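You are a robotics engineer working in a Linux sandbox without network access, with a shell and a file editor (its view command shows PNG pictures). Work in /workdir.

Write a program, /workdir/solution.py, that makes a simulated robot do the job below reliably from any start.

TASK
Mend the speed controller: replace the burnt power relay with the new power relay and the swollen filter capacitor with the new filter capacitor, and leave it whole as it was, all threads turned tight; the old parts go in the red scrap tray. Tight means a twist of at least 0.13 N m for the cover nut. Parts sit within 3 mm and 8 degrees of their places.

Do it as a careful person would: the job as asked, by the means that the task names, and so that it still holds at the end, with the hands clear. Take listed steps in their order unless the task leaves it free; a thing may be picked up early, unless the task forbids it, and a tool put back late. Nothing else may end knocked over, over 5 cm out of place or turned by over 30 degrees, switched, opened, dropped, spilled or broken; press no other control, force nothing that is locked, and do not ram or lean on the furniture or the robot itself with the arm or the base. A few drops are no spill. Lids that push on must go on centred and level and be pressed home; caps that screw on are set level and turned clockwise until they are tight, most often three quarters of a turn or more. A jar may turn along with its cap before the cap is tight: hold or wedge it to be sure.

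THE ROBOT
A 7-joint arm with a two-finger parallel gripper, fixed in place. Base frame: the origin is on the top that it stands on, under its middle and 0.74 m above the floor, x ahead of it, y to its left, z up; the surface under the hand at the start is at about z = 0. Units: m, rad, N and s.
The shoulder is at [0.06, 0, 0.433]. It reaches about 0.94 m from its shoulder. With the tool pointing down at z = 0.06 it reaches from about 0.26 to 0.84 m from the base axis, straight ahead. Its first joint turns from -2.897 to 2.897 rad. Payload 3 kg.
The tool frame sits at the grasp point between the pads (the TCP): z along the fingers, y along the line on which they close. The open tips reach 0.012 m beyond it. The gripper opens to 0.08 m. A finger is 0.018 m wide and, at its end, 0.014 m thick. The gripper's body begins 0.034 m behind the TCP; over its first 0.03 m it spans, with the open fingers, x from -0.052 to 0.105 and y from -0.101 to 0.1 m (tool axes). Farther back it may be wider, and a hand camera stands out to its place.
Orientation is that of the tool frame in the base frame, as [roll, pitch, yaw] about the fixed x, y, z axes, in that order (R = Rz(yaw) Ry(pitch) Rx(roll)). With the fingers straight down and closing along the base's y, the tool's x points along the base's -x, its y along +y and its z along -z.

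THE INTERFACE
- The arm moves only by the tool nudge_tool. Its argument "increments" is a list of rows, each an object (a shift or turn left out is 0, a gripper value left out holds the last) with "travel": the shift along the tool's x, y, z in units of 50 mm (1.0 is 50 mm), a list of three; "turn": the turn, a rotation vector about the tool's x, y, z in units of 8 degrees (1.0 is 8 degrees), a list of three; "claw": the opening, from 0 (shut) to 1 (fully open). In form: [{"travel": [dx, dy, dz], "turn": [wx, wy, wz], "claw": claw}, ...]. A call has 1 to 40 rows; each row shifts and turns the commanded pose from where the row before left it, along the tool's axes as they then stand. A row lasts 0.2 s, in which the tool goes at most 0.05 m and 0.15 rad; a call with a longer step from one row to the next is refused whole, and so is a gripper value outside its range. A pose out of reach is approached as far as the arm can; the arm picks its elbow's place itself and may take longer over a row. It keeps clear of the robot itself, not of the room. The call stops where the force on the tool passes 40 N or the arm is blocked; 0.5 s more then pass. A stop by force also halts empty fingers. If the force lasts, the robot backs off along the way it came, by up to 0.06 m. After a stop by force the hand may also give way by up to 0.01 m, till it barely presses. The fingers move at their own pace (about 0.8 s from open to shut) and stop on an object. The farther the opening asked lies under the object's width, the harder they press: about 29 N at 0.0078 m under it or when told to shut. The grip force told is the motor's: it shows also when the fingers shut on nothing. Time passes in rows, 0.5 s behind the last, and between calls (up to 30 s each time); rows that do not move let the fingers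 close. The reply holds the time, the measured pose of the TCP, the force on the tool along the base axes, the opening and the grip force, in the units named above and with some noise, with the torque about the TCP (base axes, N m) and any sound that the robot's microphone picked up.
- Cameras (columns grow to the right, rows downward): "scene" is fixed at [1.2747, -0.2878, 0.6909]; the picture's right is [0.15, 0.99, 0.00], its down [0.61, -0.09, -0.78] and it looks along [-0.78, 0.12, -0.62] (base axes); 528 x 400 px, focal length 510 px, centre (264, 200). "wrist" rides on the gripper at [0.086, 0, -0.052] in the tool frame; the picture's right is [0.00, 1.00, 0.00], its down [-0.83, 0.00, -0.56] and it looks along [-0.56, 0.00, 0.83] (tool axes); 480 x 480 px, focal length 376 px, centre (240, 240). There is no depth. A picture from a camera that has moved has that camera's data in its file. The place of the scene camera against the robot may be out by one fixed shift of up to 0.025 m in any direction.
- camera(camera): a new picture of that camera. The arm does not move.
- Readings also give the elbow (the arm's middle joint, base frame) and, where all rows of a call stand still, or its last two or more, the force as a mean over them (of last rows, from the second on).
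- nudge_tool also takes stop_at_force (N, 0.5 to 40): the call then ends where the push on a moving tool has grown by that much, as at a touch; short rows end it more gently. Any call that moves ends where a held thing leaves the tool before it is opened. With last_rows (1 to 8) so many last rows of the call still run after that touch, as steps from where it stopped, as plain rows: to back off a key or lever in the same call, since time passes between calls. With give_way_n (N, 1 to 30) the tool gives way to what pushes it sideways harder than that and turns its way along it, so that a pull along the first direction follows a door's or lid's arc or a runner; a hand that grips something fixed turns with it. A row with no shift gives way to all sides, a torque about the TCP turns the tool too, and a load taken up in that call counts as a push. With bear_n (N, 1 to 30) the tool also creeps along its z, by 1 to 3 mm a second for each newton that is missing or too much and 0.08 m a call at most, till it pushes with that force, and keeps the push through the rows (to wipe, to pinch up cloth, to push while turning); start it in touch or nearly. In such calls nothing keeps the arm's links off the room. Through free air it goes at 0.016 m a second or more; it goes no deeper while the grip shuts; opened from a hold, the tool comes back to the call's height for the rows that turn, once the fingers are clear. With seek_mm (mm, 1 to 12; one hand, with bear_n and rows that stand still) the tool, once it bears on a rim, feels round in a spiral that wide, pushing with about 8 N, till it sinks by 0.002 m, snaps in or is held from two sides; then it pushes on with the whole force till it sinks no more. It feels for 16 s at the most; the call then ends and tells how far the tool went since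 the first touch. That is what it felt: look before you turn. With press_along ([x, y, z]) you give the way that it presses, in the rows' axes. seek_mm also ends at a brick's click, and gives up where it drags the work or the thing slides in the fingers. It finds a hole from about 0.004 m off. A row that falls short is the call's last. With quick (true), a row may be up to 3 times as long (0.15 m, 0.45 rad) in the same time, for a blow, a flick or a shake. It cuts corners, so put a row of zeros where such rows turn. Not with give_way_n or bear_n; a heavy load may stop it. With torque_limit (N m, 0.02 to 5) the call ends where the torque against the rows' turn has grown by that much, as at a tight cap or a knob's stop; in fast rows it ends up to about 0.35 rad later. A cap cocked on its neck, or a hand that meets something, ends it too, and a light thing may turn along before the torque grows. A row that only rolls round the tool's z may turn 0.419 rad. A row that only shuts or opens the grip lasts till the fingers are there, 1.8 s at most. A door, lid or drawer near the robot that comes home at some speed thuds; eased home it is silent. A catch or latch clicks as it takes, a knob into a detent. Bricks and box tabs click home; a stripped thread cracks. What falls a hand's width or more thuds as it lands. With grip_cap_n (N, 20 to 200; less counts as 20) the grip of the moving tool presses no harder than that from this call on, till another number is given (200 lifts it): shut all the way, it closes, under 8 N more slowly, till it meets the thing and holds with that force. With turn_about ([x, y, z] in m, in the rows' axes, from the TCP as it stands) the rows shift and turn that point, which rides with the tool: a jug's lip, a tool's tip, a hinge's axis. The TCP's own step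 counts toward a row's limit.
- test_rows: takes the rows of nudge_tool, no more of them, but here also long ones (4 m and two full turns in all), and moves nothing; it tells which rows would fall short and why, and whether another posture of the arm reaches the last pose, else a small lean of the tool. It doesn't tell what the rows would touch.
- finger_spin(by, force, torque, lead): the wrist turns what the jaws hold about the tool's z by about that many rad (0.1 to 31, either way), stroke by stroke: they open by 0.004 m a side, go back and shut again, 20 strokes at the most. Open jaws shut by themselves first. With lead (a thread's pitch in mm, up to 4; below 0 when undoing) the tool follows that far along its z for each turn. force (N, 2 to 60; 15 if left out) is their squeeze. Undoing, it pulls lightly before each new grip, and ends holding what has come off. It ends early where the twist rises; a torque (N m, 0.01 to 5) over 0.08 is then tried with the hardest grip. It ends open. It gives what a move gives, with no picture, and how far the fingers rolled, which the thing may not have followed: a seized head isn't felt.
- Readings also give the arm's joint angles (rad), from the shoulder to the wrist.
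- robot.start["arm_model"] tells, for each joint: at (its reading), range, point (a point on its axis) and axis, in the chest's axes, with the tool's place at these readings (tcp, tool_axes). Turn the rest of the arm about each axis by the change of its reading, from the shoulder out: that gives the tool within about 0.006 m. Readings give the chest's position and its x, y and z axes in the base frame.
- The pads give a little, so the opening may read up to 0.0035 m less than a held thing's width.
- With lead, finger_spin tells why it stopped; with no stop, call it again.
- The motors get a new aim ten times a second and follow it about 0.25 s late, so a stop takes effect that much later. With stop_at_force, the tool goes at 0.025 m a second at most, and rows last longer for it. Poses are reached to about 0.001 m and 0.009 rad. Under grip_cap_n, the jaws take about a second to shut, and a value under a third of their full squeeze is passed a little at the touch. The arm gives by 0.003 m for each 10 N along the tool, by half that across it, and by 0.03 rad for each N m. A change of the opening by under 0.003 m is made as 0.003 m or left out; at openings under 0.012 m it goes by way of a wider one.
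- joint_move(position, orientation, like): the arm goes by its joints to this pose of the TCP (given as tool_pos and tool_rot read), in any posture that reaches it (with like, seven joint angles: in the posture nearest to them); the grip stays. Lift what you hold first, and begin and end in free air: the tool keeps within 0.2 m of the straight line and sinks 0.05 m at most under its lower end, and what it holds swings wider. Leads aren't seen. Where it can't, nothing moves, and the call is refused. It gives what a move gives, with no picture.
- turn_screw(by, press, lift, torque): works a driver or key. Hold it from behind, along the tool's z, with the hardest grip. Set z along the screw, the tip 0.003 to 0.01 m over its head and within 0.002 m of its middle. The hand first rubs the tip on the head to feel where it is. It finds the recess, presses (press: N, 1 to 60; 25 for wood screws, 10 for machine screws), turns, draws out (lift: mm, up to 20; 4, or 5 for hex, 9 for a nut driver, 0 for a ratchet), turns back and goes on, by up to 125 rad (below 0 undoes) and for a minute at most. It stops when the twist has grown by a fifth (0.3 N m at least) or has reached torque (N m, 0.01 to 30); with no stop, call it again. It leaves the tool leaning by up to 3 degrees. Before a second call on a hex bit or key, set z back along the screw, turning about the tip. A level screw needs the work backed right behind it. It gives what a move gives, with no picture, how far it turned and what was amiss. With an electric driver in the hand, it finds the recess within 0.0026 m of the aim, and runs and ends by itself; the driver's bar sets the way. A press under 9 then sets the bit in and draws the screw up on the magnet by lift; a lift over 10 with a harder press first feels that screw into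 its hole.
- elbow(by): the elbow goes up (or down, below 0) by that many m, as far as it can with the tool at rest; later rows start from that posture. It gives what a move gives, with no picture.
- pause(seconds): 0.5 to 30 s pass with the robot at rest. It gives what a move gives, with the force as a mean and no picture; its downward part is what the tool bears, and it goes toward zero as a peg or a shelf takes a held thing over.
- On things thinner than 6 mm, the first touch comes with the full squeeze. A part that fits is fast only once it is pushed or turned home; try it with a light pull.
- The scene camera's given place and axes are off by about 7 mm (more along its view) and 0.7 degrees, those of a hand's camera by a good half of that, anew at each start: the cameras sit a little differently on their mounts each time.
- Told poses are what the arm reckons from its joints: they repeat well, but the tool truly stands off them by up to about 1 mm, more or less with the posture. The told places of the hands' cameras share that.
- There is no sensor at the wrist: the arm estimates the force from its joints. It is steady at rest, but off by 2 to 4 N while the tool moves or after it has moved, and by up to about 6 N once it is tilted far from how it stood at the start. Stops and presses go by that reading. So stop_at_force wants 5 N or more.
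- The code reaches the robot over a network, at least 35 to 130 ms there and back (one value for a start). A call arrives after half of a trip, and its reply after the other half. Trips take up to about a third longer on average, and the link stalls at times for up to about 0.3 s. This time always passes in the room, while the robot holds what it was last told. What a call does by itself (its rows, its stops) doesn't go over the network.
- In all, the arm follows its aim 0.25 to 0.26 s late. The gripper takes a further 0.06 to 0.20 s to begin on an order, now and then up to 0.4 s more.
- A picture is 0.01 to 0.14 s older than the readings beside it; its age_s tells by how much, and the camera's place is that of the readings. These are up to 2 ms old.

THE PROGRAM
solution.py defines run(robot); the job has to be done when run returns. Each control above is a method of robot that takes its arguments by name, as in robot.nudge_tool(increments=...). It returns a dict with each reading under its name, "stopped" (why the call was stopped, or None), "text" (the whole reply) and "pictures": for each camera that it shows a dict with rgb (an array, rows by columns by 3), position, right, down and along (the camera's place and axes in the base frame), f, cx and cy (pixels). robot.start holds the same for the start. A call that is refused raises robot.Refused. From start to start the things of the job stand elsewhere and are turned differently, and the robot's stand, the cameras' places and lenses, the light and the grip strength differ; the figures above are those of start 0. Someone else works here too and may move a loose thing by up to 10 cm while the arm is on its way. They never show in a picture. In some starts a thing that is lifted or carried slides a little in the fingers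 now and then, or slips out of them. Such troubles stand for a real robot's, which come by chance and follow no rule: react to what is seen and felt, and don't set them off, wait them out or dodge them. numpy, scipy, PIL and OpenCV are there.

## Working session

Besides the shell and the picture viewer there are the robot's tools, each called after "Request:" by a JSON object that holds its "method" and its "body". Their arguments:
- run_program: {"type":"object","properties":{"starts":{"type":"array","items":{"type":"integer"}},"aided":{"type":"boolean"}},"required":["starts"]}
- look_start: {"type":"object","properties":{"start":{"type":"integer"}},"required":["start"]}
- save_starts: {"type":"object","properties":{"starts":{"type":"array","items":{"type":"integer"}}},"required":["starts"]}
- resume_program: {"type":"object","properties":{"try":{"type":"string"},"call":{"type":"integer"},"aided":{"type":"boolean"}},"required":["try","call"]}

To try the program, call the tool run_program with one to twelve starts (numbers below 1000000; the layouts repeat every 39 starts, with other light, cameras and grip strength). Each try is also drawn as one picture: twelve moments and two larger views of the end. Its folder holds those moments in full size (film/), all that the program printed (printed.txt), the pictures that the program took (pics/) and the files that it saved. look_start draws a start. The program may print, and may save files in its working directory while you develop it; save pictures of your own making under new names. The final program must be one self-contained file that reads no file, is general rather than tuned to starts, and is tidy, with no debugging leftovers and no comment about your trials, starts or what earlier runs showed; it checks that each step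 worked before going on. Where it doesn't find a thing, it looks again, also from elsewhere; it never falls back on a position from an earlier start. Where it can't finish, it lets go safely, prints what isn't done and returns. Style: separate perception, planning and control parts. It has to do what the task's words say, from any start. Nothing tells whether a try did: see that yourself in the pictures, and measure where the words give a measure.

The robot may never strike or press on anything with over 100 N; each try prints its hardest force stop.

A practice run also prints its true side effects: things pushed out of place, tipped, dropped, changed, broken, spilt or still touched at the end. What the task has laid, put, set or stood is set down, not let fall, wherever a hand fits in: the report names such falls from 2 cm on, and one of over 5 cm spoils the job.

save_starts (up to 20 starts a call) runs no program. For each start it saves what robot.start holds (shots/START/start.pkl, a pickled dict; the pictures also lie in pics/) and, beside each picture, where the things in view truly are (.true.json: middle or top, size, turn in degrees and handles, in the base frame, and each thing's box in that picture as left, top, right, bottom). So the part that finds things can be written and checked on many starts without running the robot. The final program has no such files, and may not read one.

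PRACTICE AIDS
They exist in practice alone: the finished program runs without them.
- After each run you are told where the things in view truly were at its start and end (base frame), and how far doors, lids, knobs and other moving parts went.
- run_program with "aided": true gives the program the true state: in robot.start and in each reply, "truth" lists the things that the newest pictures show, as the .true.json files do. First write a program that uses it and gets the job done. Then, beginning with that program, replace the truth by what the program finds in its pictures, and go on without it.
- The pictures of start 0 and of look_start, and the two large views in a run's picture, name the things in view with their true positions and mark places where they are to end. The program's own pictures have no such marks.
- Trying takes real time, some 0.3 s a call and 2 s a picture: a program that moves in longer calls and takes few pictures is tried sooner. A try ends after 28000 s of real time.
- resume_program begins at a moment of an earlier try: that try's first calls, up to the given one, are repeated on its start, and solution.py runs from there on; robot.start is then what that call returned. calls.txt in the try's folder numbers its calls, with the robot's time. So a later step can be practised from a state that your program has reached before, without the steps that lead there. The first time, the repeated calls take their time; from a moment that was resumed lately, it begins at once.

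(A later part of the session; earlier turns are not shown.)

```bash
cd /workdir; wc -l src/*.py; cat src/00_head.py src/10_things.py src/20_see.py
```

```text
   125 src/00_head.py
   317 src/10_things.py
   347 src/20_see.py
   166 src/22_find.py
   123 src/30_kin.py
   128 src/32_plan.py
   329 src/34_grasp.py
   162 src/40_arm.py
   184 src/42_scout.py
   339 src/44_skills.py
   117 src/50_job.py
  2337 total
"""Mend the speed controller: open it, swap the relay and the capacitor, close it again.

The file has five parts: geometry, the models of the things, perception, planning and control,
followed by the job itself. Poses are 4 x 4 matrices in the base frame unless said otherwise.
The bench frame lies on the table under the middle of the controller, with x along the
controller towards the scrap tray's end of the jig and y towards the leaflet.
"""
import itertools

import cv2
import numpy as np
from scipy.optimize import least_squares
from scipy.spatial.transform import Rotation


class Setback(Exception):
    """A step did not work out; it may be tried again."""


# ------------------------------------------------------------------------------------------------
# Geometry
# ------------------------------------------------------------------------------------------------

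X, Y, Z = np.eye(3)
DEG = np.pi / 180


def frame(position=(0, 0, 0), rotation=np.eye(3)):
    pose = np.eye(4)
    pose[:3, :3], pose[:3, 3] = rotation, position
    return pose


def turn(vector):
    """The rotation matrix of a rotation vector."""
    return Rotation.from_rotvec(vector).as_matrix()


def turn_vector(rotation):
    return Rotation.from_matrix(rotation).as_rotvec()


def level(position, yaw=0.0):
    """An upright pose."""
    return frame(position, turn(yaw * Z))


def yaw_of(pose):
    return np.arctan2(pose[1, 0], pose[0, 0])


def inverse(pose):
    return frame(-pose[:3, :3].T @ pose[:3, 3], pose[:3, :3].T)


def carry(pose, points):
    return np.asarray(points, float) @ pose[:3, :3].T + pose[:3, 3]


def shifted(pose, offset):
    return frame(pose[:3, 3] + offset, pose[:3, :3])


def nudged(pose, step):
    """The pose shifted by step[:3] and turned about its own origin by step[3:]."""
    return frame(pose[:3, 3] + step[:3], turn(step[3:]) @ pose[:3, :3])


def gap(pose, other):
    """The distance and the angle between two poses."""
    return (np.linalg.norm(pose[:3, 3] - other[:3, 3]),
            np.linalg.norm(turn_vector(pose[:3, :3].T @ other[:3, :3])))


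def unit(vector):
    return vector / np.linalg.norm(vector, axis=-1, keepdims=True)


def least_turn(start, end):
    """The smallest rotation that takes one unit vector to another."""
    axis = np.cross(start, end)
    sine = np.linalg.norm(axis)
    return turn(axis / max(sine, 1e-12) * np.arctan2(sine, start @ end))


def hand_axes(heading, tilt=0.0):
    """Tool axes with the fingers down. The camera looks along the heading; a tilt lifts it."""
    return turn(heading * Z) @ np.diag([-1.0, 1.0, -1.0]) @ turn(tilt * Y)


class Block:
    """A box in space, given by its corners in the axes of a pose."""

    def __init__(self, pose, low, high, colour=None):
        low, high = np.array(low, float), np.array(high, float)
        self.pose = pose @ frame((low + high) / 2)
        self.half = (high - low) / 2
        self.colour = colour
        self.top = self.pose[2, 3] + np.abs(self.pose[2, :3]) @ self.half

    def distance(self, points):
        """How far the points lie outside of the box (below 0 inside)."""
        beyond = np.abs((points - self.pose[:3, 3]) @ self.pose[:3, :3]) - self.half
        outside = np.sqrt((np.maximum(beyond, 0) ** 2).sum(axis=-1))
        return outside + np.minimum(beyond.max(axis=-1), 0)

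    def edge_points(self):
        corners = np.array(list(itertools.product((-1, 1), repeat=3))) * self.half
        ends = [(a, b) for a, b in itertools.combinations(corners, 2) if (a != b).sum() == 1]
        return carry(self.pose, np.vstack([np.linspace(a, b, 8) for a, b in ends]))

    def may_hide(self, eye, point):
        """False if one face of the box has both the eye and the point on its outer side."""
        eye, point = carry(inverse(self.pose), [eye, point])
        return not ((np.minimum(eye, point) > self.half) | (np.maximum(eye, point) < -self.half)).any()

    def hides(self, eye, points):
        """Whether the box stands between the eye and each point."""
        start = (eye - self.pose[:3, 3]) @ self.pose[:3, :3]
        way = (points - eye) @ self.pose[:3, :3] + 1e-12
        near, far = (-self.half - start) / way, (self.half - start) / way
        enter, leave = np.minimum(near, far).max(axis=-1), np.maximum(near, far).min(axis=-1)
        return (enter < leave) & (enter < 1) & (leave > 0)


# ------------------------------------------------------------------------------------------------
# The things
# ------------------------------------------------------------------------------------------------

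def circle(radius, corners=24):
    angles = np.arange(corners) * 2 * np.pi / corners
    return radius * np.c_[np.cos(angles), np.sin(angles)]


def oblong(half_x, half_y, bevel=0.0005):
    x, y = half_x - bevel, half_y - bevel
    return np.array([(half_x, -y), (half_x, y), (x, half_y), (-x, half_y),
                     (-half_x, y), (-half_x, -y), (-x, -half_y), (x, -half_y)])


class Solid:
    """A nearly convex body made of a stack of outlines.

    The colours are those of its bottom, of each band between two outlines and of its top.
    "vague" stands for faces whose colour depends too much on the light to be of use.
    """

    def __init__(self, layers, colours, middle=(0, 0)):
        count = len(layers[0][1])
        self.corners = np.vstack([np.c_[outline + middle, np.full(count, z)] for z, outline in layers])
        ring = np.arange(count)
        self.faces, face_colours = [ring[::-1]], [colours[0]]
        for band in range(len(layers) - 1):
            for a, b in zip(ring, np.roll(ring, -1)):
                self.faces.append(np.array([a, b, b + count, a + count]) + band * count)
                face_colours.append(colours[band + 1])
        self.faces.append(ring + (len(layers) - 1) * count)
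        self.colours = np.array(face_colours + [colours[-1]])
        self.middles = np.array([self.corners[face].mean(axis=0) for face in self.faces])
        self.normals = unit(np.array([np.cross(self.corners[face], self.corners[np.roll(face, -1)]).sum(axis=0)
                                      for face in self.faces]))
        owner = {(a, b): index for index, face in enumerate(self.faces)
                 for a, b in zip(face, np.roll(face, -1))}
        self.edges = np.array(list(owner))
        self.own_face = np.array(list(owner.values()))
        self.other_face = np.array([owner[b, a] for a, b in owner])

    def facing(self, eye):
        """How squarely each face is turned to an eye in the body's own axes; below 0 it is hidden."""
        return (unit(eye - self.middles) * self.normals).sum(axis=1)

    def border(self, eye, colour):
        """The ends of the edges round what shows in that colour, anticlockwise as seen."""
        showing = self.facing(eye) > 0
        seen = showing & (self.colours == colour)
        beyond = ~seen & ~(showing & (self.colours == "vague"))
        return self.corners[self.edges[seen[self.own_face] & beyond[self.other_face]]]


def prism(outline, low, high, colour, middle=(0, 0), sides=None):
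    """A mark: an upright prism and its colour."""
    return Solid([(low, outline), (high, outline)], [colour, sides or colour, colour], middle), colour


class Kind:
    """The size and the looks of a thing, about its own middle and with its own z up.

    Its marks are the coloured patches whose borders are measured, each a solid and a colour;
    the first is its body. A mark without a colour only hides what lies behind it.
    """

    def __init__(self, half, marks, is_round=False):
        self.half, self.marks, self.is_round = np.array(half), marks, is_round
        self.colour = marks[0][1]

    def extent(self, pose, way=Z):
        """How far the thing reaches from its middle along a direction."""
        share = np.abs(way @ pose[:3, :3])
        if self.is_round:
            return self.half[0] * np.hypot(share[0], share[1]) + self.half[2] * share[2]
        return self.half @ share

    def up(self, pose):
        """The direction, in its own axes, that points up when it settles flat from that pose."""
        way = pose[2, :3]
        if self.is_round and abs(way[2]) < 0.7:
            return unit(way * [1, 1, 0])
        index = 2 if self.is_round else np.argmax(np.abs(way))
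        return np.sign(way[index]) * np.eye(3)[index]

    def resting(self, pose, floor):
        """The nearest pose in which it lies flat on a floor of that height."""
        flat = frame(pose[:3, 3], least_turn(pose[:3, :3] @ self.up(pose), Z) @ pose[:3, :3])
        flat[2, 3] = floor + self.extent(flat)
        return flat

    def rests(self):
        """The ways in which it may lie on a level top, at every twelfth of a turn that matters."""
        on_end = [np.eye(3), turn(np.pi * X)]
        on_side = [turn(np.pi / 2 * X)] + ([] if self.is_round else [turn(np.pi / 2 * Y)])
        ways = itertools.chain(itertools.product(on_end, range(1 if self.is_round else 6)),
                               itertools.product(on_side, range(12)))
        return [turn(30 * DEG * step * Z) @ way for way, step in ways]


def relay_kind():
    outer, inner = oblong(0.014, 0.01, 0.0011), oblong(0.0129, 0.0089, 1e-5)
    layers = [(-0.014, outer), (-0.007, outer), (-0.00699, inner), (-0.0058, outer), (0.0129, outer), (0.014, inner)]
    return Kind((0.014, 0.01, 0.014), [(Solid(layers, ["dull", "black", "black"] + ["orange"] * 4), "orange")])


def capacitor_kind(top_colour):
    layers = [(-0.015, circle(0.0103)), (-0.0143, circle(0.011)), (0.0143, circle(0.011)),
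              (0.015, circle(0.0103)), (0.01502, circle(0.0092))]
    return Kind((0.011, 0.011, 0.015), [(Solid(layers, ["blue"] * 5 + [top_colour]), "blue")], is_round=True)


def nut_disc(x=0.0, z=0.0):
    layers = [(-0.0035, 0.0103), (-0.003, 0.0109), (0.0059, 0.0109), (0.0065, 0.0103), (0.00651, 0.0025)]
    return Solid([(z + height, circle(radius)) for height, radius in layers], ["red"] * 5 + ["bore"], (x, 0))


# Heights are above the table; places are in the bench frame.
JIG_LOW, JIG_HIGH = (-0.3, -0.13, 0.0), (0.3, 0.11, 0.008)
JIG_TOP = JIG_HIGH[2]
BOARD_TOP, SOCKET_TOP = 0.032, 0.038
COVER_SEAT, COVER_HALF_HEIGHT = 0.048, 0.028
FAN_HALF, FAN_HEIGHT = 0.02, 0.015
STUD_X, STUD_TOP = 0.064, 0.083
NUT_SEAT, NUT_ON_TIP = 0.0825, 0.088
THREAD_PITCH = 0.0008
TRAY_WALL = 0.004
RELAY_PLACE, CAPACITOR_PLACE = (-0.024, -0.02), (0.026, -0.02)
LEAFLET_WIDTH, LEAFLET_LENGTH, LEAFLET_LEAN = 0.42, 0.297, 26.6 * DEG

RELAY = relay_kind()
CAPACITOR = capacitor_kind("silver")
SWOLLEN_CAPACITOR = capacitor_kind("brown")
NUT = Kind((0.011, 0.011, 0.0065), [(nut_disc(), "red"), (prism(circle(0.007), -0.0065, -0.0035, "brass")[0], None)],
           is_round=True)
TRAY = Kind((0.063, 0.048, 0.011), [prism(oblong(0.063, 0.048), -0.011, 0.011, "red")])
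SHELL_MARKS = [
    prism(oblong(0.08, 0.052, 0.002), -COVER_HALF_HEIGHT, COVER_HALF_HEIGHT, "slate", sides="vague"),
    prism(oblong(FAN_HALF, FAN_HALF, 0.002), COVER_HALF_HEIGHT, COVER_HALF_HEIGHT + 0.0125, "not slate",
          sides="vague")]
COVER = Kind((0.08, 0.052, COVER_HALF_HEIGHT), SHELL_MARKS + [
    prism(circle(0.0035), COVER_HALF_HEIGHT - 0.0001, COVER_HALF_HEIGHT, "not slate", (x, 0))
    for x in (STUD_X, -STUD_X)])
CLOSED_COVER = Kind(COVER.half, SHELL_MARKS + [
    (nut_disc(x, NUT_SEAT - COVER_SEAT), "red") for x in (STUD_X, -STUD_X)])

# The fixtures have their origin on the board's top, or at the stud's tip.
BOARD = Kind((0.072, 0.044, 0), [prism(oblong(0.072, 0.044, 0.002), -0.0001, 0, "green")])
RELAY_SOCKET = Kind((0.016, 0.012, 0), [prism(oblong(0.016, 0.012), 0, SOCKET_TOP - BOARD_TOP, "not green")])
CAPACITOR_SOCKET = Kind((0.0135, 0.0135, 0), [prism(circle(0.0135), 0, SOCKET_TOP - BOARD_TOP, "not green")],
                        is_round=True)
STUD = Kind((0.0025, 0.0025, 0), [(Solid(
    [(-0.007, circle(0.0025)), (-0.004, circle(0.0025)), (-0.0007, circle(0.0025)), (0, circle(0.0018))],
    ["vague", "vague"] + ["not slate"] * 3), "not slate")], is_round=True)


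class Thing:
    """One thing on the bench: its pose (None while it is lost), or how it lies in the hand."""

    def __init__(self, name, kind, fitted=False):
        self.name, self.kind, self.fitted = name, kind, fitted
        self.pose = self.in_hand = None
        self.last_axes = np.eye(3)
        self.has_fallen = False

    def lose(self):
        self.last_axes, self.pose, self.in_hand, self.fitted = self.pose[:3, :3], None, None, False

    def find(self, pose):
        """Note a new sighting. The cover looks the same from both ends, so it counts as turned least."""
        if pose is not None:
            before = self.last_axes if self.pose is None else self.pose[:3, :3]
            reverse = self.kind is COVER and pose[:3, 0] @ before[:, 0] < 0
            self.pose = pose @ level((0, 0, 0), np.pi * reverse)

    @property
    def place(self):
        return self.pose[:3, 3]

    @property
    def upright(self):
        return self.pose[2, 2] > 0.9

    def blocks(self):
        pose, half, colour = self.pose, self.kind.half, self.kind.colour
        x, y, z = half
        if self.kind is COVER:
            return [Block(pose, -half, half, colour),
                    Block(pose, (-FAN_HALF, -FAN_HALF, z), (FAN_HALF, FAN_HALF, z + FAN_HEIGHT))]
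        if self.kind is TRAY:
            walls = [Block(side, low, half, colour) for side in (pose, pose @ level((0, 0, 0), np.pi))
                     for low in ((x - TRAY_WALL, -y, -z), (-x, y - TRAY_WALL, -z))]
            return walls + [Block(pose, -half, (x, y, TRAY_WALL - z), colour)]
        return [Block(pose, -half, half, colour)]


class World:
    """What is known of the bench."""

    def __init__(self):
        self.bench = None
        self.leaflet = None
        self.chart, self.bare_table = None, None
        self.felt = []  # blocks round places where the hand has met something since the last survey
        self.cover = Thing("cover", COVER, fitted=True)
        self.nuts = [Thing(name, NUT, fitted=True) for name in ("first nut", "second nut")]
        self.old_relay = Thing("burnt relay", RELAY, fitted=True)
        self.old_capacitor = Thing("swollen capacitor", SWOLLEN_CAPACITOR, fitted=True)
        self.new_relay = Thing("new relay", RELAY)
        self.new_capacitor = Thing("new capacitor", CAPACITOR)
        self.tray = Thing("scrap tray", TRAY)
        self.things = [self.cover, self.tray, *self.nuts, self.new_relay, self.new_capacitor,
                       self.old_relay, self.old_capacitor]
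        self.old_one = {self.new_relay: self.old_relay, self.new_capacitor: self.old_capacitor}

    def set_bench(self, bench):
        """Place the controller, and with it all that is fitted to it."""
< truncated lines 356-525 >
... - smooth.min(axis=2)) / top
        warmth = (green - blue) / np.maximum(red - blue, 1)
        if colour == "red":
            return ramp((red - np.maximum(green, blue)) / top, 0.16, 0.32) * ramp(warmth, 0.3, 0.2)
        if colour == "orange":
            return ramp((red - blue) / top, 0.27, 0.42) * ramp(warmth, 0.15, 0.23) * ramp(warmth, 0.78, 0.68)
        if colour == "brass":
            return np.maximum(ramp((red - blue) / top, 0.2, 0.3) * ramp(warmth, 0.3, 0.45), ramp(green, 225, 245))
        if colour == "blue":
            off_hue = np.maximum(1.2 * (green - red), 0.15 * (red - green))
            return ramp((blue - green - off_hue) / top, 0.04, 0.14)
        if colour == "slate":
            return (ramp((blue - red) / top, 0.07, 0.15) * ramp((blue - green) / top, -0.02, 0.02)
                    * ramp(blue - red, 4, 9))
        if colour == "green":
            return ramp((green - np.maximum(red, blue)) / top, 0.04, 0.12)
        around = cv2.dilate(cv2.blur(top, (7, 7)), np.ones((41, 41), np.uint8))
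        return ramp(top / around, 0.5, 0.36) * np.maximum(ramp(strength, 0.4, 0.28), ramp(warmth, 0.2, 0.12))

    def clear(self, blocks, colour=None, point=None):
        """Where the picture can tell about a thing of that colour at that point: 1, else 0.

        Left out are the fingers, things of the same colour and things that stand in front.
        """
        mask = self.blind.copy()
        for block in blocks:
            alike = block.colour is not None and block.colour in (colour, "any")
            if alike or (point is not None and block.may_hide(self.eye, point) and block.distance(point) > 0):
                self.shade(mask, block.edge_points())
        mask[[0, -1]] = mask[:, [0, -1]] = 1
        return 1 - np.float32(cv2.dilate(mask, np.ones((5, 5), np.uint8)))


def trace(view, clear, solid, colour, pose, reach):
    """Find the border of a coloured patch in a picture, within reach (in pixels) of the model.

    Gives points of the model, the outward direction of the border there, where it was found,
    and the number of places that were tried.
    """
    ends = solid.border(carry(inverse(pose), view.eye), colour)
    along = np.diff(view.project(carry(pose, ends)), axis=1)[:, 0]
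    lengths = np.linalg.norm(along, axis=1) + 1e-9
    total = lengths.sum()
    if total < 6:
        return np.zeros((0, 3)), np.zeros((0, 2)), np.zeros((0, 2)), 0
    places = np.arange(1, total, max(2.0, total / 160))
    edge = np.searchsorted(np.cumsum(lengths), places)
    share = ((np.cumsum(lengths)[edge] - places) / lengths[edge])[:, None]
    points = ends[edge, 0] * share + ends[edge, 1] * (1 - share)
    outward = along[edge, ::-1] * [-1, 1] / lengths[edge, None]
    expected = view.project(carry(pose, points))

    offsets = np.arange(-np.ceil(reach) - 2, np.ceil(reach) + 2.1, 0.5)
    line = expected[:, None] + offsets[:, None] * outward[:, None]
    sums = np.cumsum(sample(view.tint(colour), line), axis=1)
    drop = (sums[:, 4:-4] - sums[:, :-8] - sums[:, 8:] + sums[:, 4:-4]) / 4
    best = np.argmax(drop - 0.35 * np.abs(offsets[4:-4] + 0.25) / reach, axis=1)
    found = expected + (offsets[4:-4][best, None] + 0.25) * outward
    tried = sample(clear, expected[None])[0] > 0.99
    good = tried & (drop[np.arange(len(best)), best] > 0.35) & (sample(clear, found[None])[0] > 0.99)

    across = sample(view.rgb, found[:, None] + np.arange(-2, 2.1, 0.5)[:, None] * outward[:, None])
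    contrast = across[:, 0] - across[:, -1]
    inner = ((across - across[:, -1:]) * contrast[:, None]).sum(axis=2) / ((contrast ** 2).sum(axis=1)[:, None] + 1)
    found += np.clip(0.5 * np.clip(inner, 0, 1).sum(axis=1) - 2.25, -1, 1)[:, None] * outward
    return points[good], outward[good], found[good], tried.sum()


# How far a fit may shift (m) and turn (rad) a thing along and about x, y and z.
ON_THE_LEVEL = np.array([0.02, 0.02, 1e-5, 1e-4, 1e-4, 0.4])
NEARLY_LEVEL = np.array([0.02, 0.02, 0.01, 0.005, 0.005, 0.4])
ANY_WAY = np.array([0.02, 0.02, 0.003, 0.1, 0.1, 0.4])
TUMBLED = np.array([0.03, 0.03, 0.03, 0.5, 0.5, 0.5])
UPRIGHT = np.array([0.005, 0.005, 0.003, 1e-4, 1e-4, 0.05])
IN_THE_JAWS = np.array([0.003, 0.0004, 0.002, 0.01, 0.03, 0.01])


class Study:
    """Measures one kind of thing near a point in some views."""

    def __init__(self, views, kind, point, blocks=()):
        self.kind = kind
        self.sights = [(view, view.clear(blocks, kind.colour, point)) for view in views]

    def traces(self, pose, reach):
        """For each view and mark, the view and what `trace` gives; the reach is in metres."""
        return [(view, *trace(view, clear, solid, colour, pose, np.clip(reach * view.scale(pose[:3, 3]), 2, 40)))
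                for view, clear in self.sights for solid, colour in self.kind.marks]

    def fit(self, start, freedom, reaches=(0.006, 0.003, 0.0015, 0.0008)):
        """The pose near the start at which the model's borders lie on those in the pictures."""
        change = np.zeros(6)
        if self.kind.is_round:
            freedom = np.r_[freedom[:3], np.where(np.abs(start[:3, 2]) > 0.9, 1e-4, freedom[3:])]
        for reach in reaches:
            traces = [each for each in self.traces(nudged(start, change), reach) if len(each[1])]
            for _ in range(3):
                pose = nudged(start, change)
                normal, right = np.diag(freedom ** -2.0), -change / freedom ** 2
                for view, points, outward, found, _ in traces:
                    placed = carry(pose, points)
                    local = (placed - view.eye) @ view.pose[:3, :3]
                    miss = ((found - view.project(placed)) * outward).sum(axis=1)
                    slope = np.c_[outward, -(outward * local[:, :2]).sum(axis=1) / local[:, 2]]
                    slope = view.focal * slope / local[:, 2:] @ view.pose[:3, :3].T
                    slope = np.c_[slope, np.cross(placed - pose[:3, 3], slope)]
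                    usual = max(0.7, 0.4 * reach * view.scale(pose[:3, 3]))
                    weighted = slope.T * 0.25 / (1 + (miss / usual) ** 2)
                    normal, right = normal + weighted @ slope, right + weighted @ miss
                change = change + np.linalg.solve(normal, right)
        return nudged(start, change)

    def matched(self, pose):
        """The share of the model's visible borders that the pictures show where it has them."""
        traces = self.traces(pose, 0.001)
        close = sum((np.abs(((found - view.project(carry(pose, points))) * outward).sum(axis=1)) < 1.5).sum()
                    for view, points, outward, found, _ in traces)
        return close / max(20, sum(each[-1] for each in traces))

    def likeness(self, pose):
        """How well the thing, drawn at that pose, matches the pictures: about 1 at best.

        Also gives the largest share of it that shows in one of those where its colour faces the camera.
        """
        common, either, accents, whole, showing = 0.0, 1e-9, 0.0, 1e-9, 0.0
        for view, clear in self.sights:
            margin = 0.004 * view.scale(pose[:3, 3])
            outline = view.project(carry(pose, np.vstack([solid.corners for solid, _ in self.kind.marks])))
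            low = np.maximum(outline.min(axis=0) - margin, 0).astype(int)
            high = np.minimum(outline.max(axis=0) + margin, clear.shape[::-1]).astype(int)
            if (high - low < 4).any():
                continue
            window = slice(low[1], high[1]), slice(low[0], high[0])
            drawn = self._draw(view, pose, low, high)
            weight = clear[window] * (1 - drawn.get("vague", 0))
            weight *= cv2.distanceTransform(np.uint8(sum(drawn.values()) == 0), cv2.DIST_L2, 3) < margin
            body, tint = drawn.get(self.kind.colour, 0), view.tint(self.kind.colour)[window]
            common += (np.minimum(body, tint) * weight).sum()
            either += (np.maximum(body, tint) * weight).sum()
            for accent in drawn.keys() & {"black", "brass"}:
                accents += (drawn[accent] * (2 * view.tint(accent)[window] - 1) * weight).sum()
            whole += (sum(drawn.values()) * weight).sum()
            area = cv2.contourArea(cv2.convexHull(np.float32(outline)))
            if np.sum(body) > 0.08 * area:
                showing = max(showing, (sum(drawn.values()) * clear[window]).sum() / (area + 1))
        return common / either * (1 + 0.7 * accents / whole), showing

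    def _draw(self, view, pose, low, high):
        """For each colour, the pixels of a window where the thing shows in it; grazed faces are vague."""
        canvas, names = np.zeros((high - low)[::-1], np.uint8), [self.kind.colour]
        eye = carry(inverse(pose), view.eye)
        for solid, _ in sorted(self.kind.marks, key=lambda mark: mark[0].corners[:, 2].mean() * eye[2]):
            pixels = np.int32((view.project(carry(pose, solid.corners)) - low) * 16)
            facing, far_first = solid.facing(eye), np.argsort(-np.linalg.norm(solid.middles - eye, axis=1))
            for face in far_first[facing[far_first] > 0]:
                name = solid.colours[face] if facing[face] > 0.35 else "vague"
                if name not in names:
                    names.append(name)
                cv2.fillConvexPoly(canvas, pixels[solid.faces[face]], names.index(name) + 1, shift=4)
        return {name: np.float32(canvas == index + 1) for index, name in enumerate(names)}


class Chart:
    """A level grid on which pictures are laid out as if seen from straight above."""

    def __init__(self, pose, x_range, y_range, step):
        self.pose, self.step = pose, step
        self.x, self.y = np.meshgrid(np.arange(*x_range, step), np.arange(*y_range, step))
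        self.points = carry(pose, np.dstack([self.x, self.y, np.zeros_like(self.x)]))

    def lay_out(self, views, colour, height, blocks=()):
        """The colour's share at that height in each view, and where each view tells it."""
        pixels = [view.project(self.points + height * Z) for view in views]
        told = np.array([sample(view.clear(blocks, colour), each) for view, each in zip(views, pixels)])
        return np.array([sample(view.tint(colour), each) for view, each in zip(views, pixels)]) * told, told

    def read(self, layer, points):
        """The values of a layer at a table of points in the base frame."""
        local = carry(inverse(self.pose), points)[..., :2]
        return sample(layer, (local - (self.x[0, 0], self.y[0, 0])) / self.step)

    def search(self, views, pattern, height, radius, yaws=(0.0,), blocks=(), count=3):
        """The level poses where a pattern matches best, with their scores, best first.

        The pattern gives, for arrays of x and y, a list of (colour, weight, region).
        """
        span = np.arange(-int(radius / self.step), int(radius / self.step) + 1) * self.step
        x, y = np.meshgrid(span, span)
        layers, scores = {}, []
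        for yaw in yaws:
            score = 0
            for colour, weight, region in pattern(x * np.cos(yaw) + y * np.sin(yaw), y * np.cos(yaw) - x * np.sin(yaw)):
                if colour not in layers:
                    shares, told = self.lay_out(views, colour, height, blocks)
                    layers[colour] = shares.sum(axis=0) / np.maximum(told.sum(axis=0), 1)
                score = score + weight * cv2.filter2D(layers[colour], -1, np.float32(region / region.sum()))
            scores.append(score)
        best, which = np.max(scores, axis=0), np.argmax(scores, axis=0)
        peaks = []
        for _ in range(count):
            cell = np.unravel_index(np.argmax(best), best.shape)
            peaks.append((best[cell], level(self.points[cell] + height * Z, yaw_of(self.pose) + yaws[which[cell]])))
            best[np.hypot(self.x - self.x[cell], self.y - self.y[cell]) < 0.8 * radius] = -9
        return peaks


def within(x, y, half_x, half_y):
    return (np.abs(x) < half_x) & (np.abs(y) < half_y)


def cover_pattern(x, y):
    top, fan = within(x, y, 0.078, 0.05), within(x, y, 0.016, 0.016)
    return [("slate", 1.0, top & ~within(x, y, 0.026, 0.026)), ("slate", -0.5, fan),
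            ("slate", -0.7, within(x, y, 0.1, 0.072) & ~within(x, y, 0.085, 0.057))]


def closed_pattern(x, y):
    nuts = [np.hypot(x - at, y) < 0.01 for at in (STUD_X, -STUD_X)]
    top = within(x, y, 0.078, 0.05) & ~within(x, y, 0.026, 0.026) & (np.hypot(np.abs(x) - STUD_X, y) > 0.02)
    return [("slate", 0.5, top), ("red", -1.0, top), ("slate", -0.2, within(x, y, 0.016, 0.016)),
            ("red", 0.3, nuts[0]), ("red", 0.3, nuts[1])]


def tray_pattern(x, y):
    inside = within(x, y, 0.063, 0.048)
    return [("red", 1.0, inside), ("red", -1.0, within(x, y, 0.08, 0.065) & ~inside)]


def spot_pattern(kind):
    def pattern(x, y):
        radius = np.hypot(x, y)
        colours = (kind.colour, "brass") if kind is NUT else (kind.colour,)
        return [(colour, 1.0, radius < 0.012) for colour in colours] + [
            (colour, -1.0, (radius > 0.021) & (radius < 0.028)) for colour in colours]
    return pattern


HALF_TURN = np.arange(0, 180, 6) * DEG


def find_controller(views):
    """Likely poses of the bench frame, best first; its x points towards the robot's side."""
    chart = Chart(np.eye(4), (-0.3, 1.1), (-1.0, 1.0), 0.005)
    benches = []
    for score, pose in chart.search(views, closed_pattern, 0.082, 0.1, HALF_TURN):
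        if score > 0.75:
            away = pose[:2, 0] @ pose[:2, 3] > 0
            benches.append(level((*pose[:2, 3], 0), yaw_of(pose) + away * np.pi))
    return benches


def calibrate(views, bench):
    """The error of the hand camera's mount and the bench frame, from views of the closed cover."""
    def unpack(values):
        return nudged(np.eye(4), values[:6]), nudged(cover, np.r_[values[6:8], 0, 0, 0, values[8]])

    def misses(values):
        correction, pose = unpack(values)
        for view in views:
            view.pose = view.told @ correction
        return np.concatenate([((found - view.project(carry(pose, points))) * outward).sum(axis=1)
                               for view, points, outward, found, _ in traces] + [2 * values / spread])

    cover = bench @ frame((0, 0, COVER_SEAT))
    spread = np.array([0.006, 0.006, 0.01] + [0.01] * 3 + [0.05, 0.05, 0.5])
    traces, values = [], np.zeros(9)
    for view in views:
        study = Study([view], CLOSED_COVER, cover[:3, 3])
        pose = study.fit(cover, NEARLY_LEVEL, (0.016, 0.012, 0.008, 0.005, 0.003, 0.0015))
        traces += study.traces(pose, 0.0015)
    for _ in range(3):
        values = least_squares(misses, values, loss="soft_l1", f_scale=0.5, x_scale=spread).x
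        misses(values)
        traces = Study(views, CLOSED_COVER, cover[:3, 3]).traces(unpack(values)[1], 0.0012)
    correction, pose = unpack(values)
    return correction, level((*pose[:2, 3], 0), yaw_of(pose)), Study(views, CLOSED_COVER, cover[:3, 3]).matched(pose)
```

```bash
cd /workdir; cat src/22_find.py
```

```text
def bench_chart(bench, step):
    return Chart(bench, (-0.46, 0.5), (-0.25, 0.3), step)


def map_table(views, bench):
    """A chart of the bench, where the green table lies bare on it, and the leaflet's pose or None."""
    chart = bench_chart(bench, 0.003)
    shares, told = chart.lay_out(views, "green", 0.0)
    bare, seen = shares.max(axis=0), told.max(axis=0)
    along, across = np.meshgrid(np.linspace(-0.18, 0.18, 60), np.linspace(-0.012, 0.012, 8))
    strip = np.dstack([along, across, 0 * along])
    best, leaflet = 0.3, None
    for y, yaw in itertools.product(np.arange(0.12, 0.27, 0.003), np.arange(-20, 21) * DEG):
        foot = bench @ level((0, y, 0), yaw)
        points = carry(foot, strip)
        green, known = chart.read(bare, points), chart.read(seen, points).min(axis=0) > 0.9
        contrast = (green[:4].mean(axis=0) - green[4:].mean(axis=0)) @ known / max(known.sum(), 25)
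        if contrast > best:
            best, leaflet = contrast, foot @ frame(rotation=turn(-LEAFLET_LEAN * X))
    return chart, bare, leaflet


def measure(study, start, floor, reaches=(0.007, 0.004, 0.002, 0.001)):
    """Fit a loose thing, flat on its floor unless the pictures say otherwise."""
    free = study.fit(start, ANY_WAY, reaches)
    flat = study.kind.resting(free, floor)
    distance, angle = gap(free, flat)
    if distance > 0.003 or angle > 6 * DEG:
        return free
    flat = study.fit(flat, ON_THE_LEVEL, (0.002, 0.001))
    return free if study.matched(free) > study.matched(flat) + 0.2 else flat


def study_of(thing, point, views, world):
    seeing = [view for view in views if (np.abs(view.project(point) - view.centre) < view.centre + 20).all()]
    return Study(seeing, thing.kind, point, world.obstacles(but=[thing]))


def landing(eye, point, thing, world):
    """Where on the line of sight through a point the middle of a small thing would lie on its floor."""
    for height in np.arange(0.1, 0, -0.002):
        spot = eye + (point - eye) * (height - eye[2]) / (point[2] - eye[2])
        if abs(height - world.floor_under(spot, thing) - thing.kind.half[2]) < 0.002:
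            break
    return spot


def guesses_for(thing, views, world, near):
    """For each place where a small thing may be, the poses in which it may lie there."""
    kind, blocks = thing.kind, world.obstacles(but=[thing])
    if near is None:
        chart, height = bench_chart(world.bench, 0.003), 0.025
    else:
        chart, height = Chart(level((*near[:2], 0)), (-0.05, 0.05), (-0.05, 0.05), 0.002), near[2]
    peaks = [(score, view, pose[:3, 3]) for view in views
             for score, pose in chart.search([view], spot_pattern(kind), height, 0.03, blocks=blocks, count=4)]
    spots = []
    for score, view, point in sorted(peaks, key=lambda peak: -peak[0]):
        spot = landing(view.eye, point, thing, world)
        if score > 0.1 and all(np.linalg.norm(spot - other) > 0.012 for other in spots):
            spots.append(spot)
    return [[kind.resting(frame(spot, rest), world.floor_under(spot, thing)) for rest in kind.rests()]
            for spot in spots[:5]]


def small_sightings(thing, views, world, near):
    """Fits of a small thing, each with its study."""
    for starts in guesses_for(thing, views, world, near):
        study = study_of(thing, starts[0][:3, 3], views, world)
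        rough = [study.fit(start, ON_THE_LEVEL, (0.008, 0.004)) for start in starts]
        for start in sorted(rough, key=lambda pose: -study.likeness(pose)[0])[:6]:
            yield study, measure(study, start, world.floor_under(start[:3, 3], thing))


def large_sightings(thing, views, world):
    """The best fits of the cover or the tray, each with its study. The cover may lean on something."""
    kind = thing.kind
    peaks = bench_chart(world.bench, 0.004).search(
        views, cover_pattern if kind is COVER else tray_pattern, JIG_TOP + 2 * kind.half[2], 0.12, HALF_TURN,
        world.obstacles(but=[thing]), count=2)
    guesses = [kind.resting(pose, world.floor_under(pose[:3, 3], thing)) for score, pose in peaks if score > 0.3]
    for guess in guesses + ([] if thing.pose is None else [thing.pose]):
        study, floor = study_of(thing, guess[:3, 3], views, world), world.floor_under(guess[:3, 3], thing)
        poses = [measure(study, guess, floor)]
        if kind is COVER and guess is not thing.pose and study.matched(poses[0]) < 0.8:
            leans = np.vstack([(0, 0), circle(0.25, 4), circle(0.55, 8)])
            for lean, yaw in itertools.product(leans, (0, -0.3, 0.3)):
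                start = nudged(guess, np.r_[0, 0, 0.025, lean, yaw])
                poses.append(measure(study, study.fit(start, TUMBLED, (0.03, 0.03, 0.02, 0.015, 0.01)), floor))
        best = max(poses, key=study.matched)
        if study.matched(best) > 0.5:
            yield study, best


def look_for(thing, views, world, near=None):
    """The pose of a loose thing in these views, or None; with `near`, a small one only round that point.

    Of poses that look alike, those count for less in which it does not touch its floor.
    """
    if not views:
        return None
    best, found = -np.inf, None
    large = thing.kind in (COVER, TRAY)
    for study, pose in large_sightings(thing, views, world) if large else small_sightings(thing, views, world, near):
        likeness, showing = study.likeness(pose)
        floating = abs(pose[2, 3] - thing.kind.extent(pose) - world.floor_under(pose[:3, 3], thing))
        worth = likeness + 0.3 * study.matched(pose) - 0.15 * ramp(floating, 0.002, 0.005)
        if likeness > 0.5 and showing > 0.4 and worth > best:
            best, found = worth, pose
    return found


def has_gone(thing, views, world):
    """Whether the views show the thing's place, but not the thing in it."""
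    study = study_of(thing, thing.place, views, world)
    pose = study.fit(thing.pose, ON_THE_LEVEL, (0.005, 0.003))
    likeness, showing = study.likeness(pose)
    missing = likeness < 0.38 and study.matched(pose) < 0.5
    return showing > 0.5 and (missing or gap(pose, thing.pose)[0] > 0.008)


def measure_in_jaws(view, kind, before, down):
    """How a held thing lies now, and how well that matches; all in the tool frame.

    It may have slid some way, down or out along the fingers.
    """
    study = Study([view], kind, before[:3, 3])
    centred = shifted(before, -before[1, 3] * Y)
    slides = [0 * Z] + [way * length for way in (Z, unit(down * [1, 0, 1])) for length in (0.004, 0.008, 0.012)]
    poses = [study.fit(shifted(centred, slide), IN_THE_JAWS, (0.003, 0.002, 0.001, 0.0006)) for slide in slides]
    matches = [study.matched(pose) - 10 * gap(pose, centred)[0] for pose in poses]
    best = poses[np.argmax(matches)]
    return best, study.matched(best)


def top_face(view, thing, half_x, half_y):
    """The colours on the middle of the thing's top, in rows along its x, and where they lie."""
    x, y = np.meshgrid(np.linspace(-half_x, half_x, 50), np.linspace(-half_y, half_y, 32))
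    points = carry(thing.pose, np.dstack([x, y, np.full_like(x, thing.kind.half[2])]))
    return sample(view.rgb, view.project(points)), x, y


def is_worn(part, views):
    """Whether an upright part has the scorched or the brown top of an old one."""
    signs = []
    for view in views:
        if part.kind is RELAY:
            brightness = top_face(view, part, 0.011, 0.007)[0].sum(axis=2)
            signs.append((brightness < 0.65 * np.percentile(brightness, 90)).mean())
        else:
            red, _, blue = top_face(view, part, 0.005, 0.005)[0].mean(axis=(0, 1))
            signs.append((red - blue) / (red + 1))
    return np.median(signs) > 0.25


def lettering_side(relay, views):
    """Above 0 if the long line of the relay's lettering lies on its +y half, else below."""
    balance = 0.0
    for view in views:
        colours, x, y = top_face(view, relay, 0.011, 0.007)
        brightness = colours.sum(axis=2)
        ink = np.maximum(0, 0.9 - brightness / np.percentile(brightness, 70))
        balance += (ink * np.sign(y) * (np.abs(x) > 0.005)).mean()
    return balance
```

```bash
cd /workdir; sed -n 195,330p src/10_things.py; sed -n 1,75p src/20_see.py
```

```text
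class World:
    """What is known of the bench."""

    def __init__(self):
        self.bench = None
        self.leaflet = None
        self.chart, self.bare_table = None, None
        self.felt = []  # blocks round places where the hand has met something since the last survey
        self.cover = Thing("cover", COVER, fitted=True)
        self.nuts = [Thing(name, NUT, fitted=True) for name in ("first nut", "second nut")]
        self.old_relay = Thing("burnt relay", RELAY, fitted=True)
        self.old_capacitor = Thing("swollen capacitor", SWOLLEN_CAPACITOR, fitted=True)
        self.new_relay = Thing("new relay", RELAY)
        self.new_capacitor = Thing("new capacitor", CAPACITOR)
        self.tray = Thing("scrap tray", TRAY)
        self.things = [self.cover, self.tray, *self.nuts, self.new_relay, self.new_capacitor,
                       self.old_relay, self.old_capacitor]
        self.old_one = {self.new_relay: self.old_relay, self.new_capacitor: self.old_capacitor}

    def set_bench(self, bench):
        """Place the controller, and with it all that is fitted to it."""
        for thing in self.things:
            if thing.fitted and thing.pose is not None:
                thing.pose = bench @ inverse(self.bench) @ thing.pose
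        self.bench = bench

    def assume_closed(self, bench):
        """Place the controller as it is before the repair."""
        self.bench = bench
        self.cover.pose = bench @ frame((0, 0, COVER_SEAT))
        for nut, x in zip(self.nuts, (STUD_X, -STUD_X)):
            nut.pose = bench @ frame((x, 0, NUT_SEAT))
        for part, place in ((self.old_relay, RELAY_PLACE), (self.old_capacitor, CAPACITOR_PLACE)):
            part.pose = bench @ frame((*place, BOARD_TOP + part.kind.half[2]))

    def ground(self):
        """The table and the jig."""
        table = Block(np.eye(4), (-2, -2, -1), (2, 2, 0))
        return [table] if self.bench is None else [table, Block(self.bench, JIG_LOW, JIG_HIGH)]

    def ground_height(self, points):
        local = carry(inverse(self.bench), points)[..., :2]
        return JIG_TOP * ((local > JIG_LOW[:2]) & (local < JIG_HIGH[:2])).all(axis=-1)

    def floor_under(self, point, thing):
        """The height of what the thing would lie on at that place."""
        def over(pose, half):
            return pose is not None and (np.abs(carry(inverse(pose), point)) < half)[:2].all()

        if thing.kind not in (COVER, TRAY):
            if self.cover.in_hand is None and over(self.cover.pose, COVER.half):
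                return self.cover.pose[2, 3] + COVER_HALF_HEIGHT
            if over(self.tray.pose, TRAY.half):
                return self.tray.pose[2, 3] - TRAY.half[2] + TRAY_WALL
            if over(self.bench, BOARD.half):
                return BOARD_TOP
        return float(self.ground_height(point))

    def may_be_covered(self, thing):
        """Whether the loose cover may have come to lie over a thing."""
        cover = self.cover
        if thing is cover or cover not in self.loose():
            return False
        return cover.pose is None or cover.blocks()[0].distance(thing.place + 0.01 * Z) < 0.012

    def on_controller(self, thing):
        return (np.abs(carry(inverse(self.bench), thing.place)) < COVER.half + 0.012)[:2].all()

    def on_stud(self, nut):
        x, y, z = carry(inverse(self.bench), nut.place)
        return nut.upright and np.hypot(abs(x) - STUD_X, y) < 0.005 and z > NUT_SEAT - 0.004

    def free_stud(self):
        """The tip of a stud that has no nut on it."""
        tips = [self.bench @ frame((x, 0, STUD_TOP)) for x in (STUD_X, -STUD_X)]
        return next(tip for tip in tips if not any(nut.fitted and gap(nut.pose, tip)[0] < 0.02 for nut in self.nuts))

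    def in_tray(self, pose):
        if pose is None or self.tray.pose is None:
            return False
        return (np.abs(carry(inverse(self.tray.pose), pose[:3, 3])) < TRAY.half + [-0.01, -0.01, 0.005]).all()

    def controller(self):
        """The controller without its cover, its nuts and the parts that plug in."""
        pieces = [((-0.083, -0.055, 0), (0.083, 0.055, 0.02)), ((-0.078, -0.05, 0), (0.078, 0.05, BOARD_TOP)),
                  ((-0.053, 0.019, 0), (0.003, 0.041, 0.058)), ((0.017, 0.015, 0), (0.043, 0.041, 0.056), "orange")]
        for (x, y), half, top in ((RELAY_PLACE, RELAY_SOCKET.half, SOCKET_TOP), ((STUD_X, 0), (0.005, 0.005), STUD_TOP),
                                  (CAPACITOR_PLACE, CAPACITOR_SOCKET.half, SOCKET_TOP),
                                  ((-STUD_X, 0), (0.005, 0.005), STUD_TOP)):
            pieces.append(((x - half[0], y - half[1], 0), (x + half[0], y + half[1], top)))
        return [Block(self.bench, *piece) for piece in pieces]

    def surroundings(self):
        """The robot's own stand, the leaflet and the clutter at the back of the bench."""
        blocks = [Block(np.eye(4), (-0.21, -0.13, 0), (0.16, 0.26, 0.1)),
                  Block(np.eye(4), (-0.12, -0.08, 0), (0.14, 0.08, 0.42)),
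                  Block(np.eye(4), (-0.19, 0.15, 0), (-0.08, 0.26, 0.9))]
        if self.bench is None:
            return blocks + [Block(np.eye(4), (0.2, -1, 0), (1.2, 1, 0.27))]
        blocks.append(Block(self.bench, (-0.5, 0.19, 0), (0.48, 0.5, 0.06)))
        if self.leaflet is None:
            unsure = self.bench @ frame((0, 0.09, 0), turn(-LEAFLET_LEAN * X))
            return blocks + [Block(unsure, (-0.33, 0, 0), (0.33, 0.2, LEAFLET_LENGTH), "any")]
        side = LEAFLET_WIDTH / 2 + 0.04
        return blocks + [Block(self.leaflet, (-side, -0.004, 0), (side, 0.15, LEAFLET_LENGTH + 0.005), "any")]

    def obstacles(self, but=()):
        """All that stands on the ground, but for these things and what is in the hand."""
        blocks = self.surroundings() + self.felt + ([] if self.bench is None else self.controller())
        for thing in self.things:
            if thing.pose is not None and thing.in_hand is None and thing not in but:
                blocks += thing.blocks()
        return blocks

    def loose(self):
        return [thing for thing in self.things if not thing.fitted and thing.in_hand is None]

    def held(self):
        return next((thing for thing in self.things if thing.in_hand is not None), None)


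# ------------------------------------------------------------------------------------------------
# Perception
# ------------------------------------------------------------------------------------------------

def ramp(value, start, end):
    return np.clip((value - start) / (end - start), 0, 1)


def sample(image, pixels):
    """The image between its pixels, at a table of places."""
    pixels = pixels.astype(np.float32)
    return cv2.remap(image, pixels[..., 0], pixels[..., 1], cv2.INTER_LINEAR, borderValue=0)


def colour_cast(pictures):
    """The tint of a camera and the light, judged by the things that are nearly grey."""
    pixels = np.vstack([picture["rgb"][::4, ::4].reshape(-1, 3) for picture in pictures]).astype(float)
    pixels = pixels[(pixels.max(axis=1) < 250) & (pixels.mean(axis=1) > np.percentile(pixels.mean(axis=1), 60))]
    cast = np.ones(3)
    for limit in (0.2, 0.12, 0.08):
        grey = pixels[1 - (pixels / cast).min(axis=1) / (pixels / cast).max(axis=1) < limit]
        if len(grey) > 50:
            cast = np.median(grey / grey.mean(axis=1, keepdims=True), axis=0)
    return cast


class View:
    """One picture and the place of its camera."""

    def __init__(self, picture, cast, correction=np.eye(4)):
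        self.told = frame(picture["position"], turn(turn_vector(
            np.c_[picture["right"], picture["down"], picture["along"]])))
        self.pose = self.told @ correction
        self.focal = picture["f"]
        self.centre = np.array([picture["cx"], picture["cy"]]) - 0.5
        self.rgb = (picture["rgb"] / cast).astype(np.float32)
        self.blind = np.zeros(self.rgb.shape[:2], np.uint8)
        self.tints = {}

    @property
    def eye(self):
        return self.pose[:3, 3]

    def project(self, points):
        local = (np.asarray(points) - self.eye) @ self.pose[:3, :3]
        return np.clip(self.centre + self.focal * local[..., :2] / np.maximum(local[..., 2:], 1e-4), -5e3, 5e3)

    def scale(self, point):
        """Pixels to a metre at a point."""
        return self.focal / max(0.03, (point - self.eye) @ self.pose[:3, 2])

    def shade(self, mask, points):
        """Fill in what a convex body with these points covers."""
        points = points[(points - self.eye) @ self.pose[:3, 2] > 0.01]
        if len(points) > 2:
            cv2.fillConvexPoly(mask, cv2.convexHull(np.int32(self.project(points).round())), 1)

    def tint(self, colour):
        """How much each pixel has of a colour, from 0 to 1."""
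        if colour not in self.tints:
            self.tints[colour] = np.float32(self._tint(colour))
        return self.tints[colour]

    def _tint(self, colour):
        if colour.startswith("not "):
            return 1 - self.tint(colour[4:])
        smooth = cv2.GaussianBlur(self.rgb, (0, 0), 0.7)
        red, green, blue = smooth.transpose(2, 0, 1)
        top = smooth.max(axis=2) + 6
        strength = (top - 6 - smooth.min(axis=2)) / top
        warmth = (green - blue) / np.maximum(red - blue, 1)
        if colour == "red":
            return ramp((red - np.maximum(green, blue)) / top, 0.16, 0.32) * ramp(warmth, 0.3, 0.2)
        if colour == "orange":
            return ramp((red - blue) / top, 0.27, 0.42) * ramp(warmth, 0.15, 0.23) * ramp(warmth, 0.78, 0.68)
```

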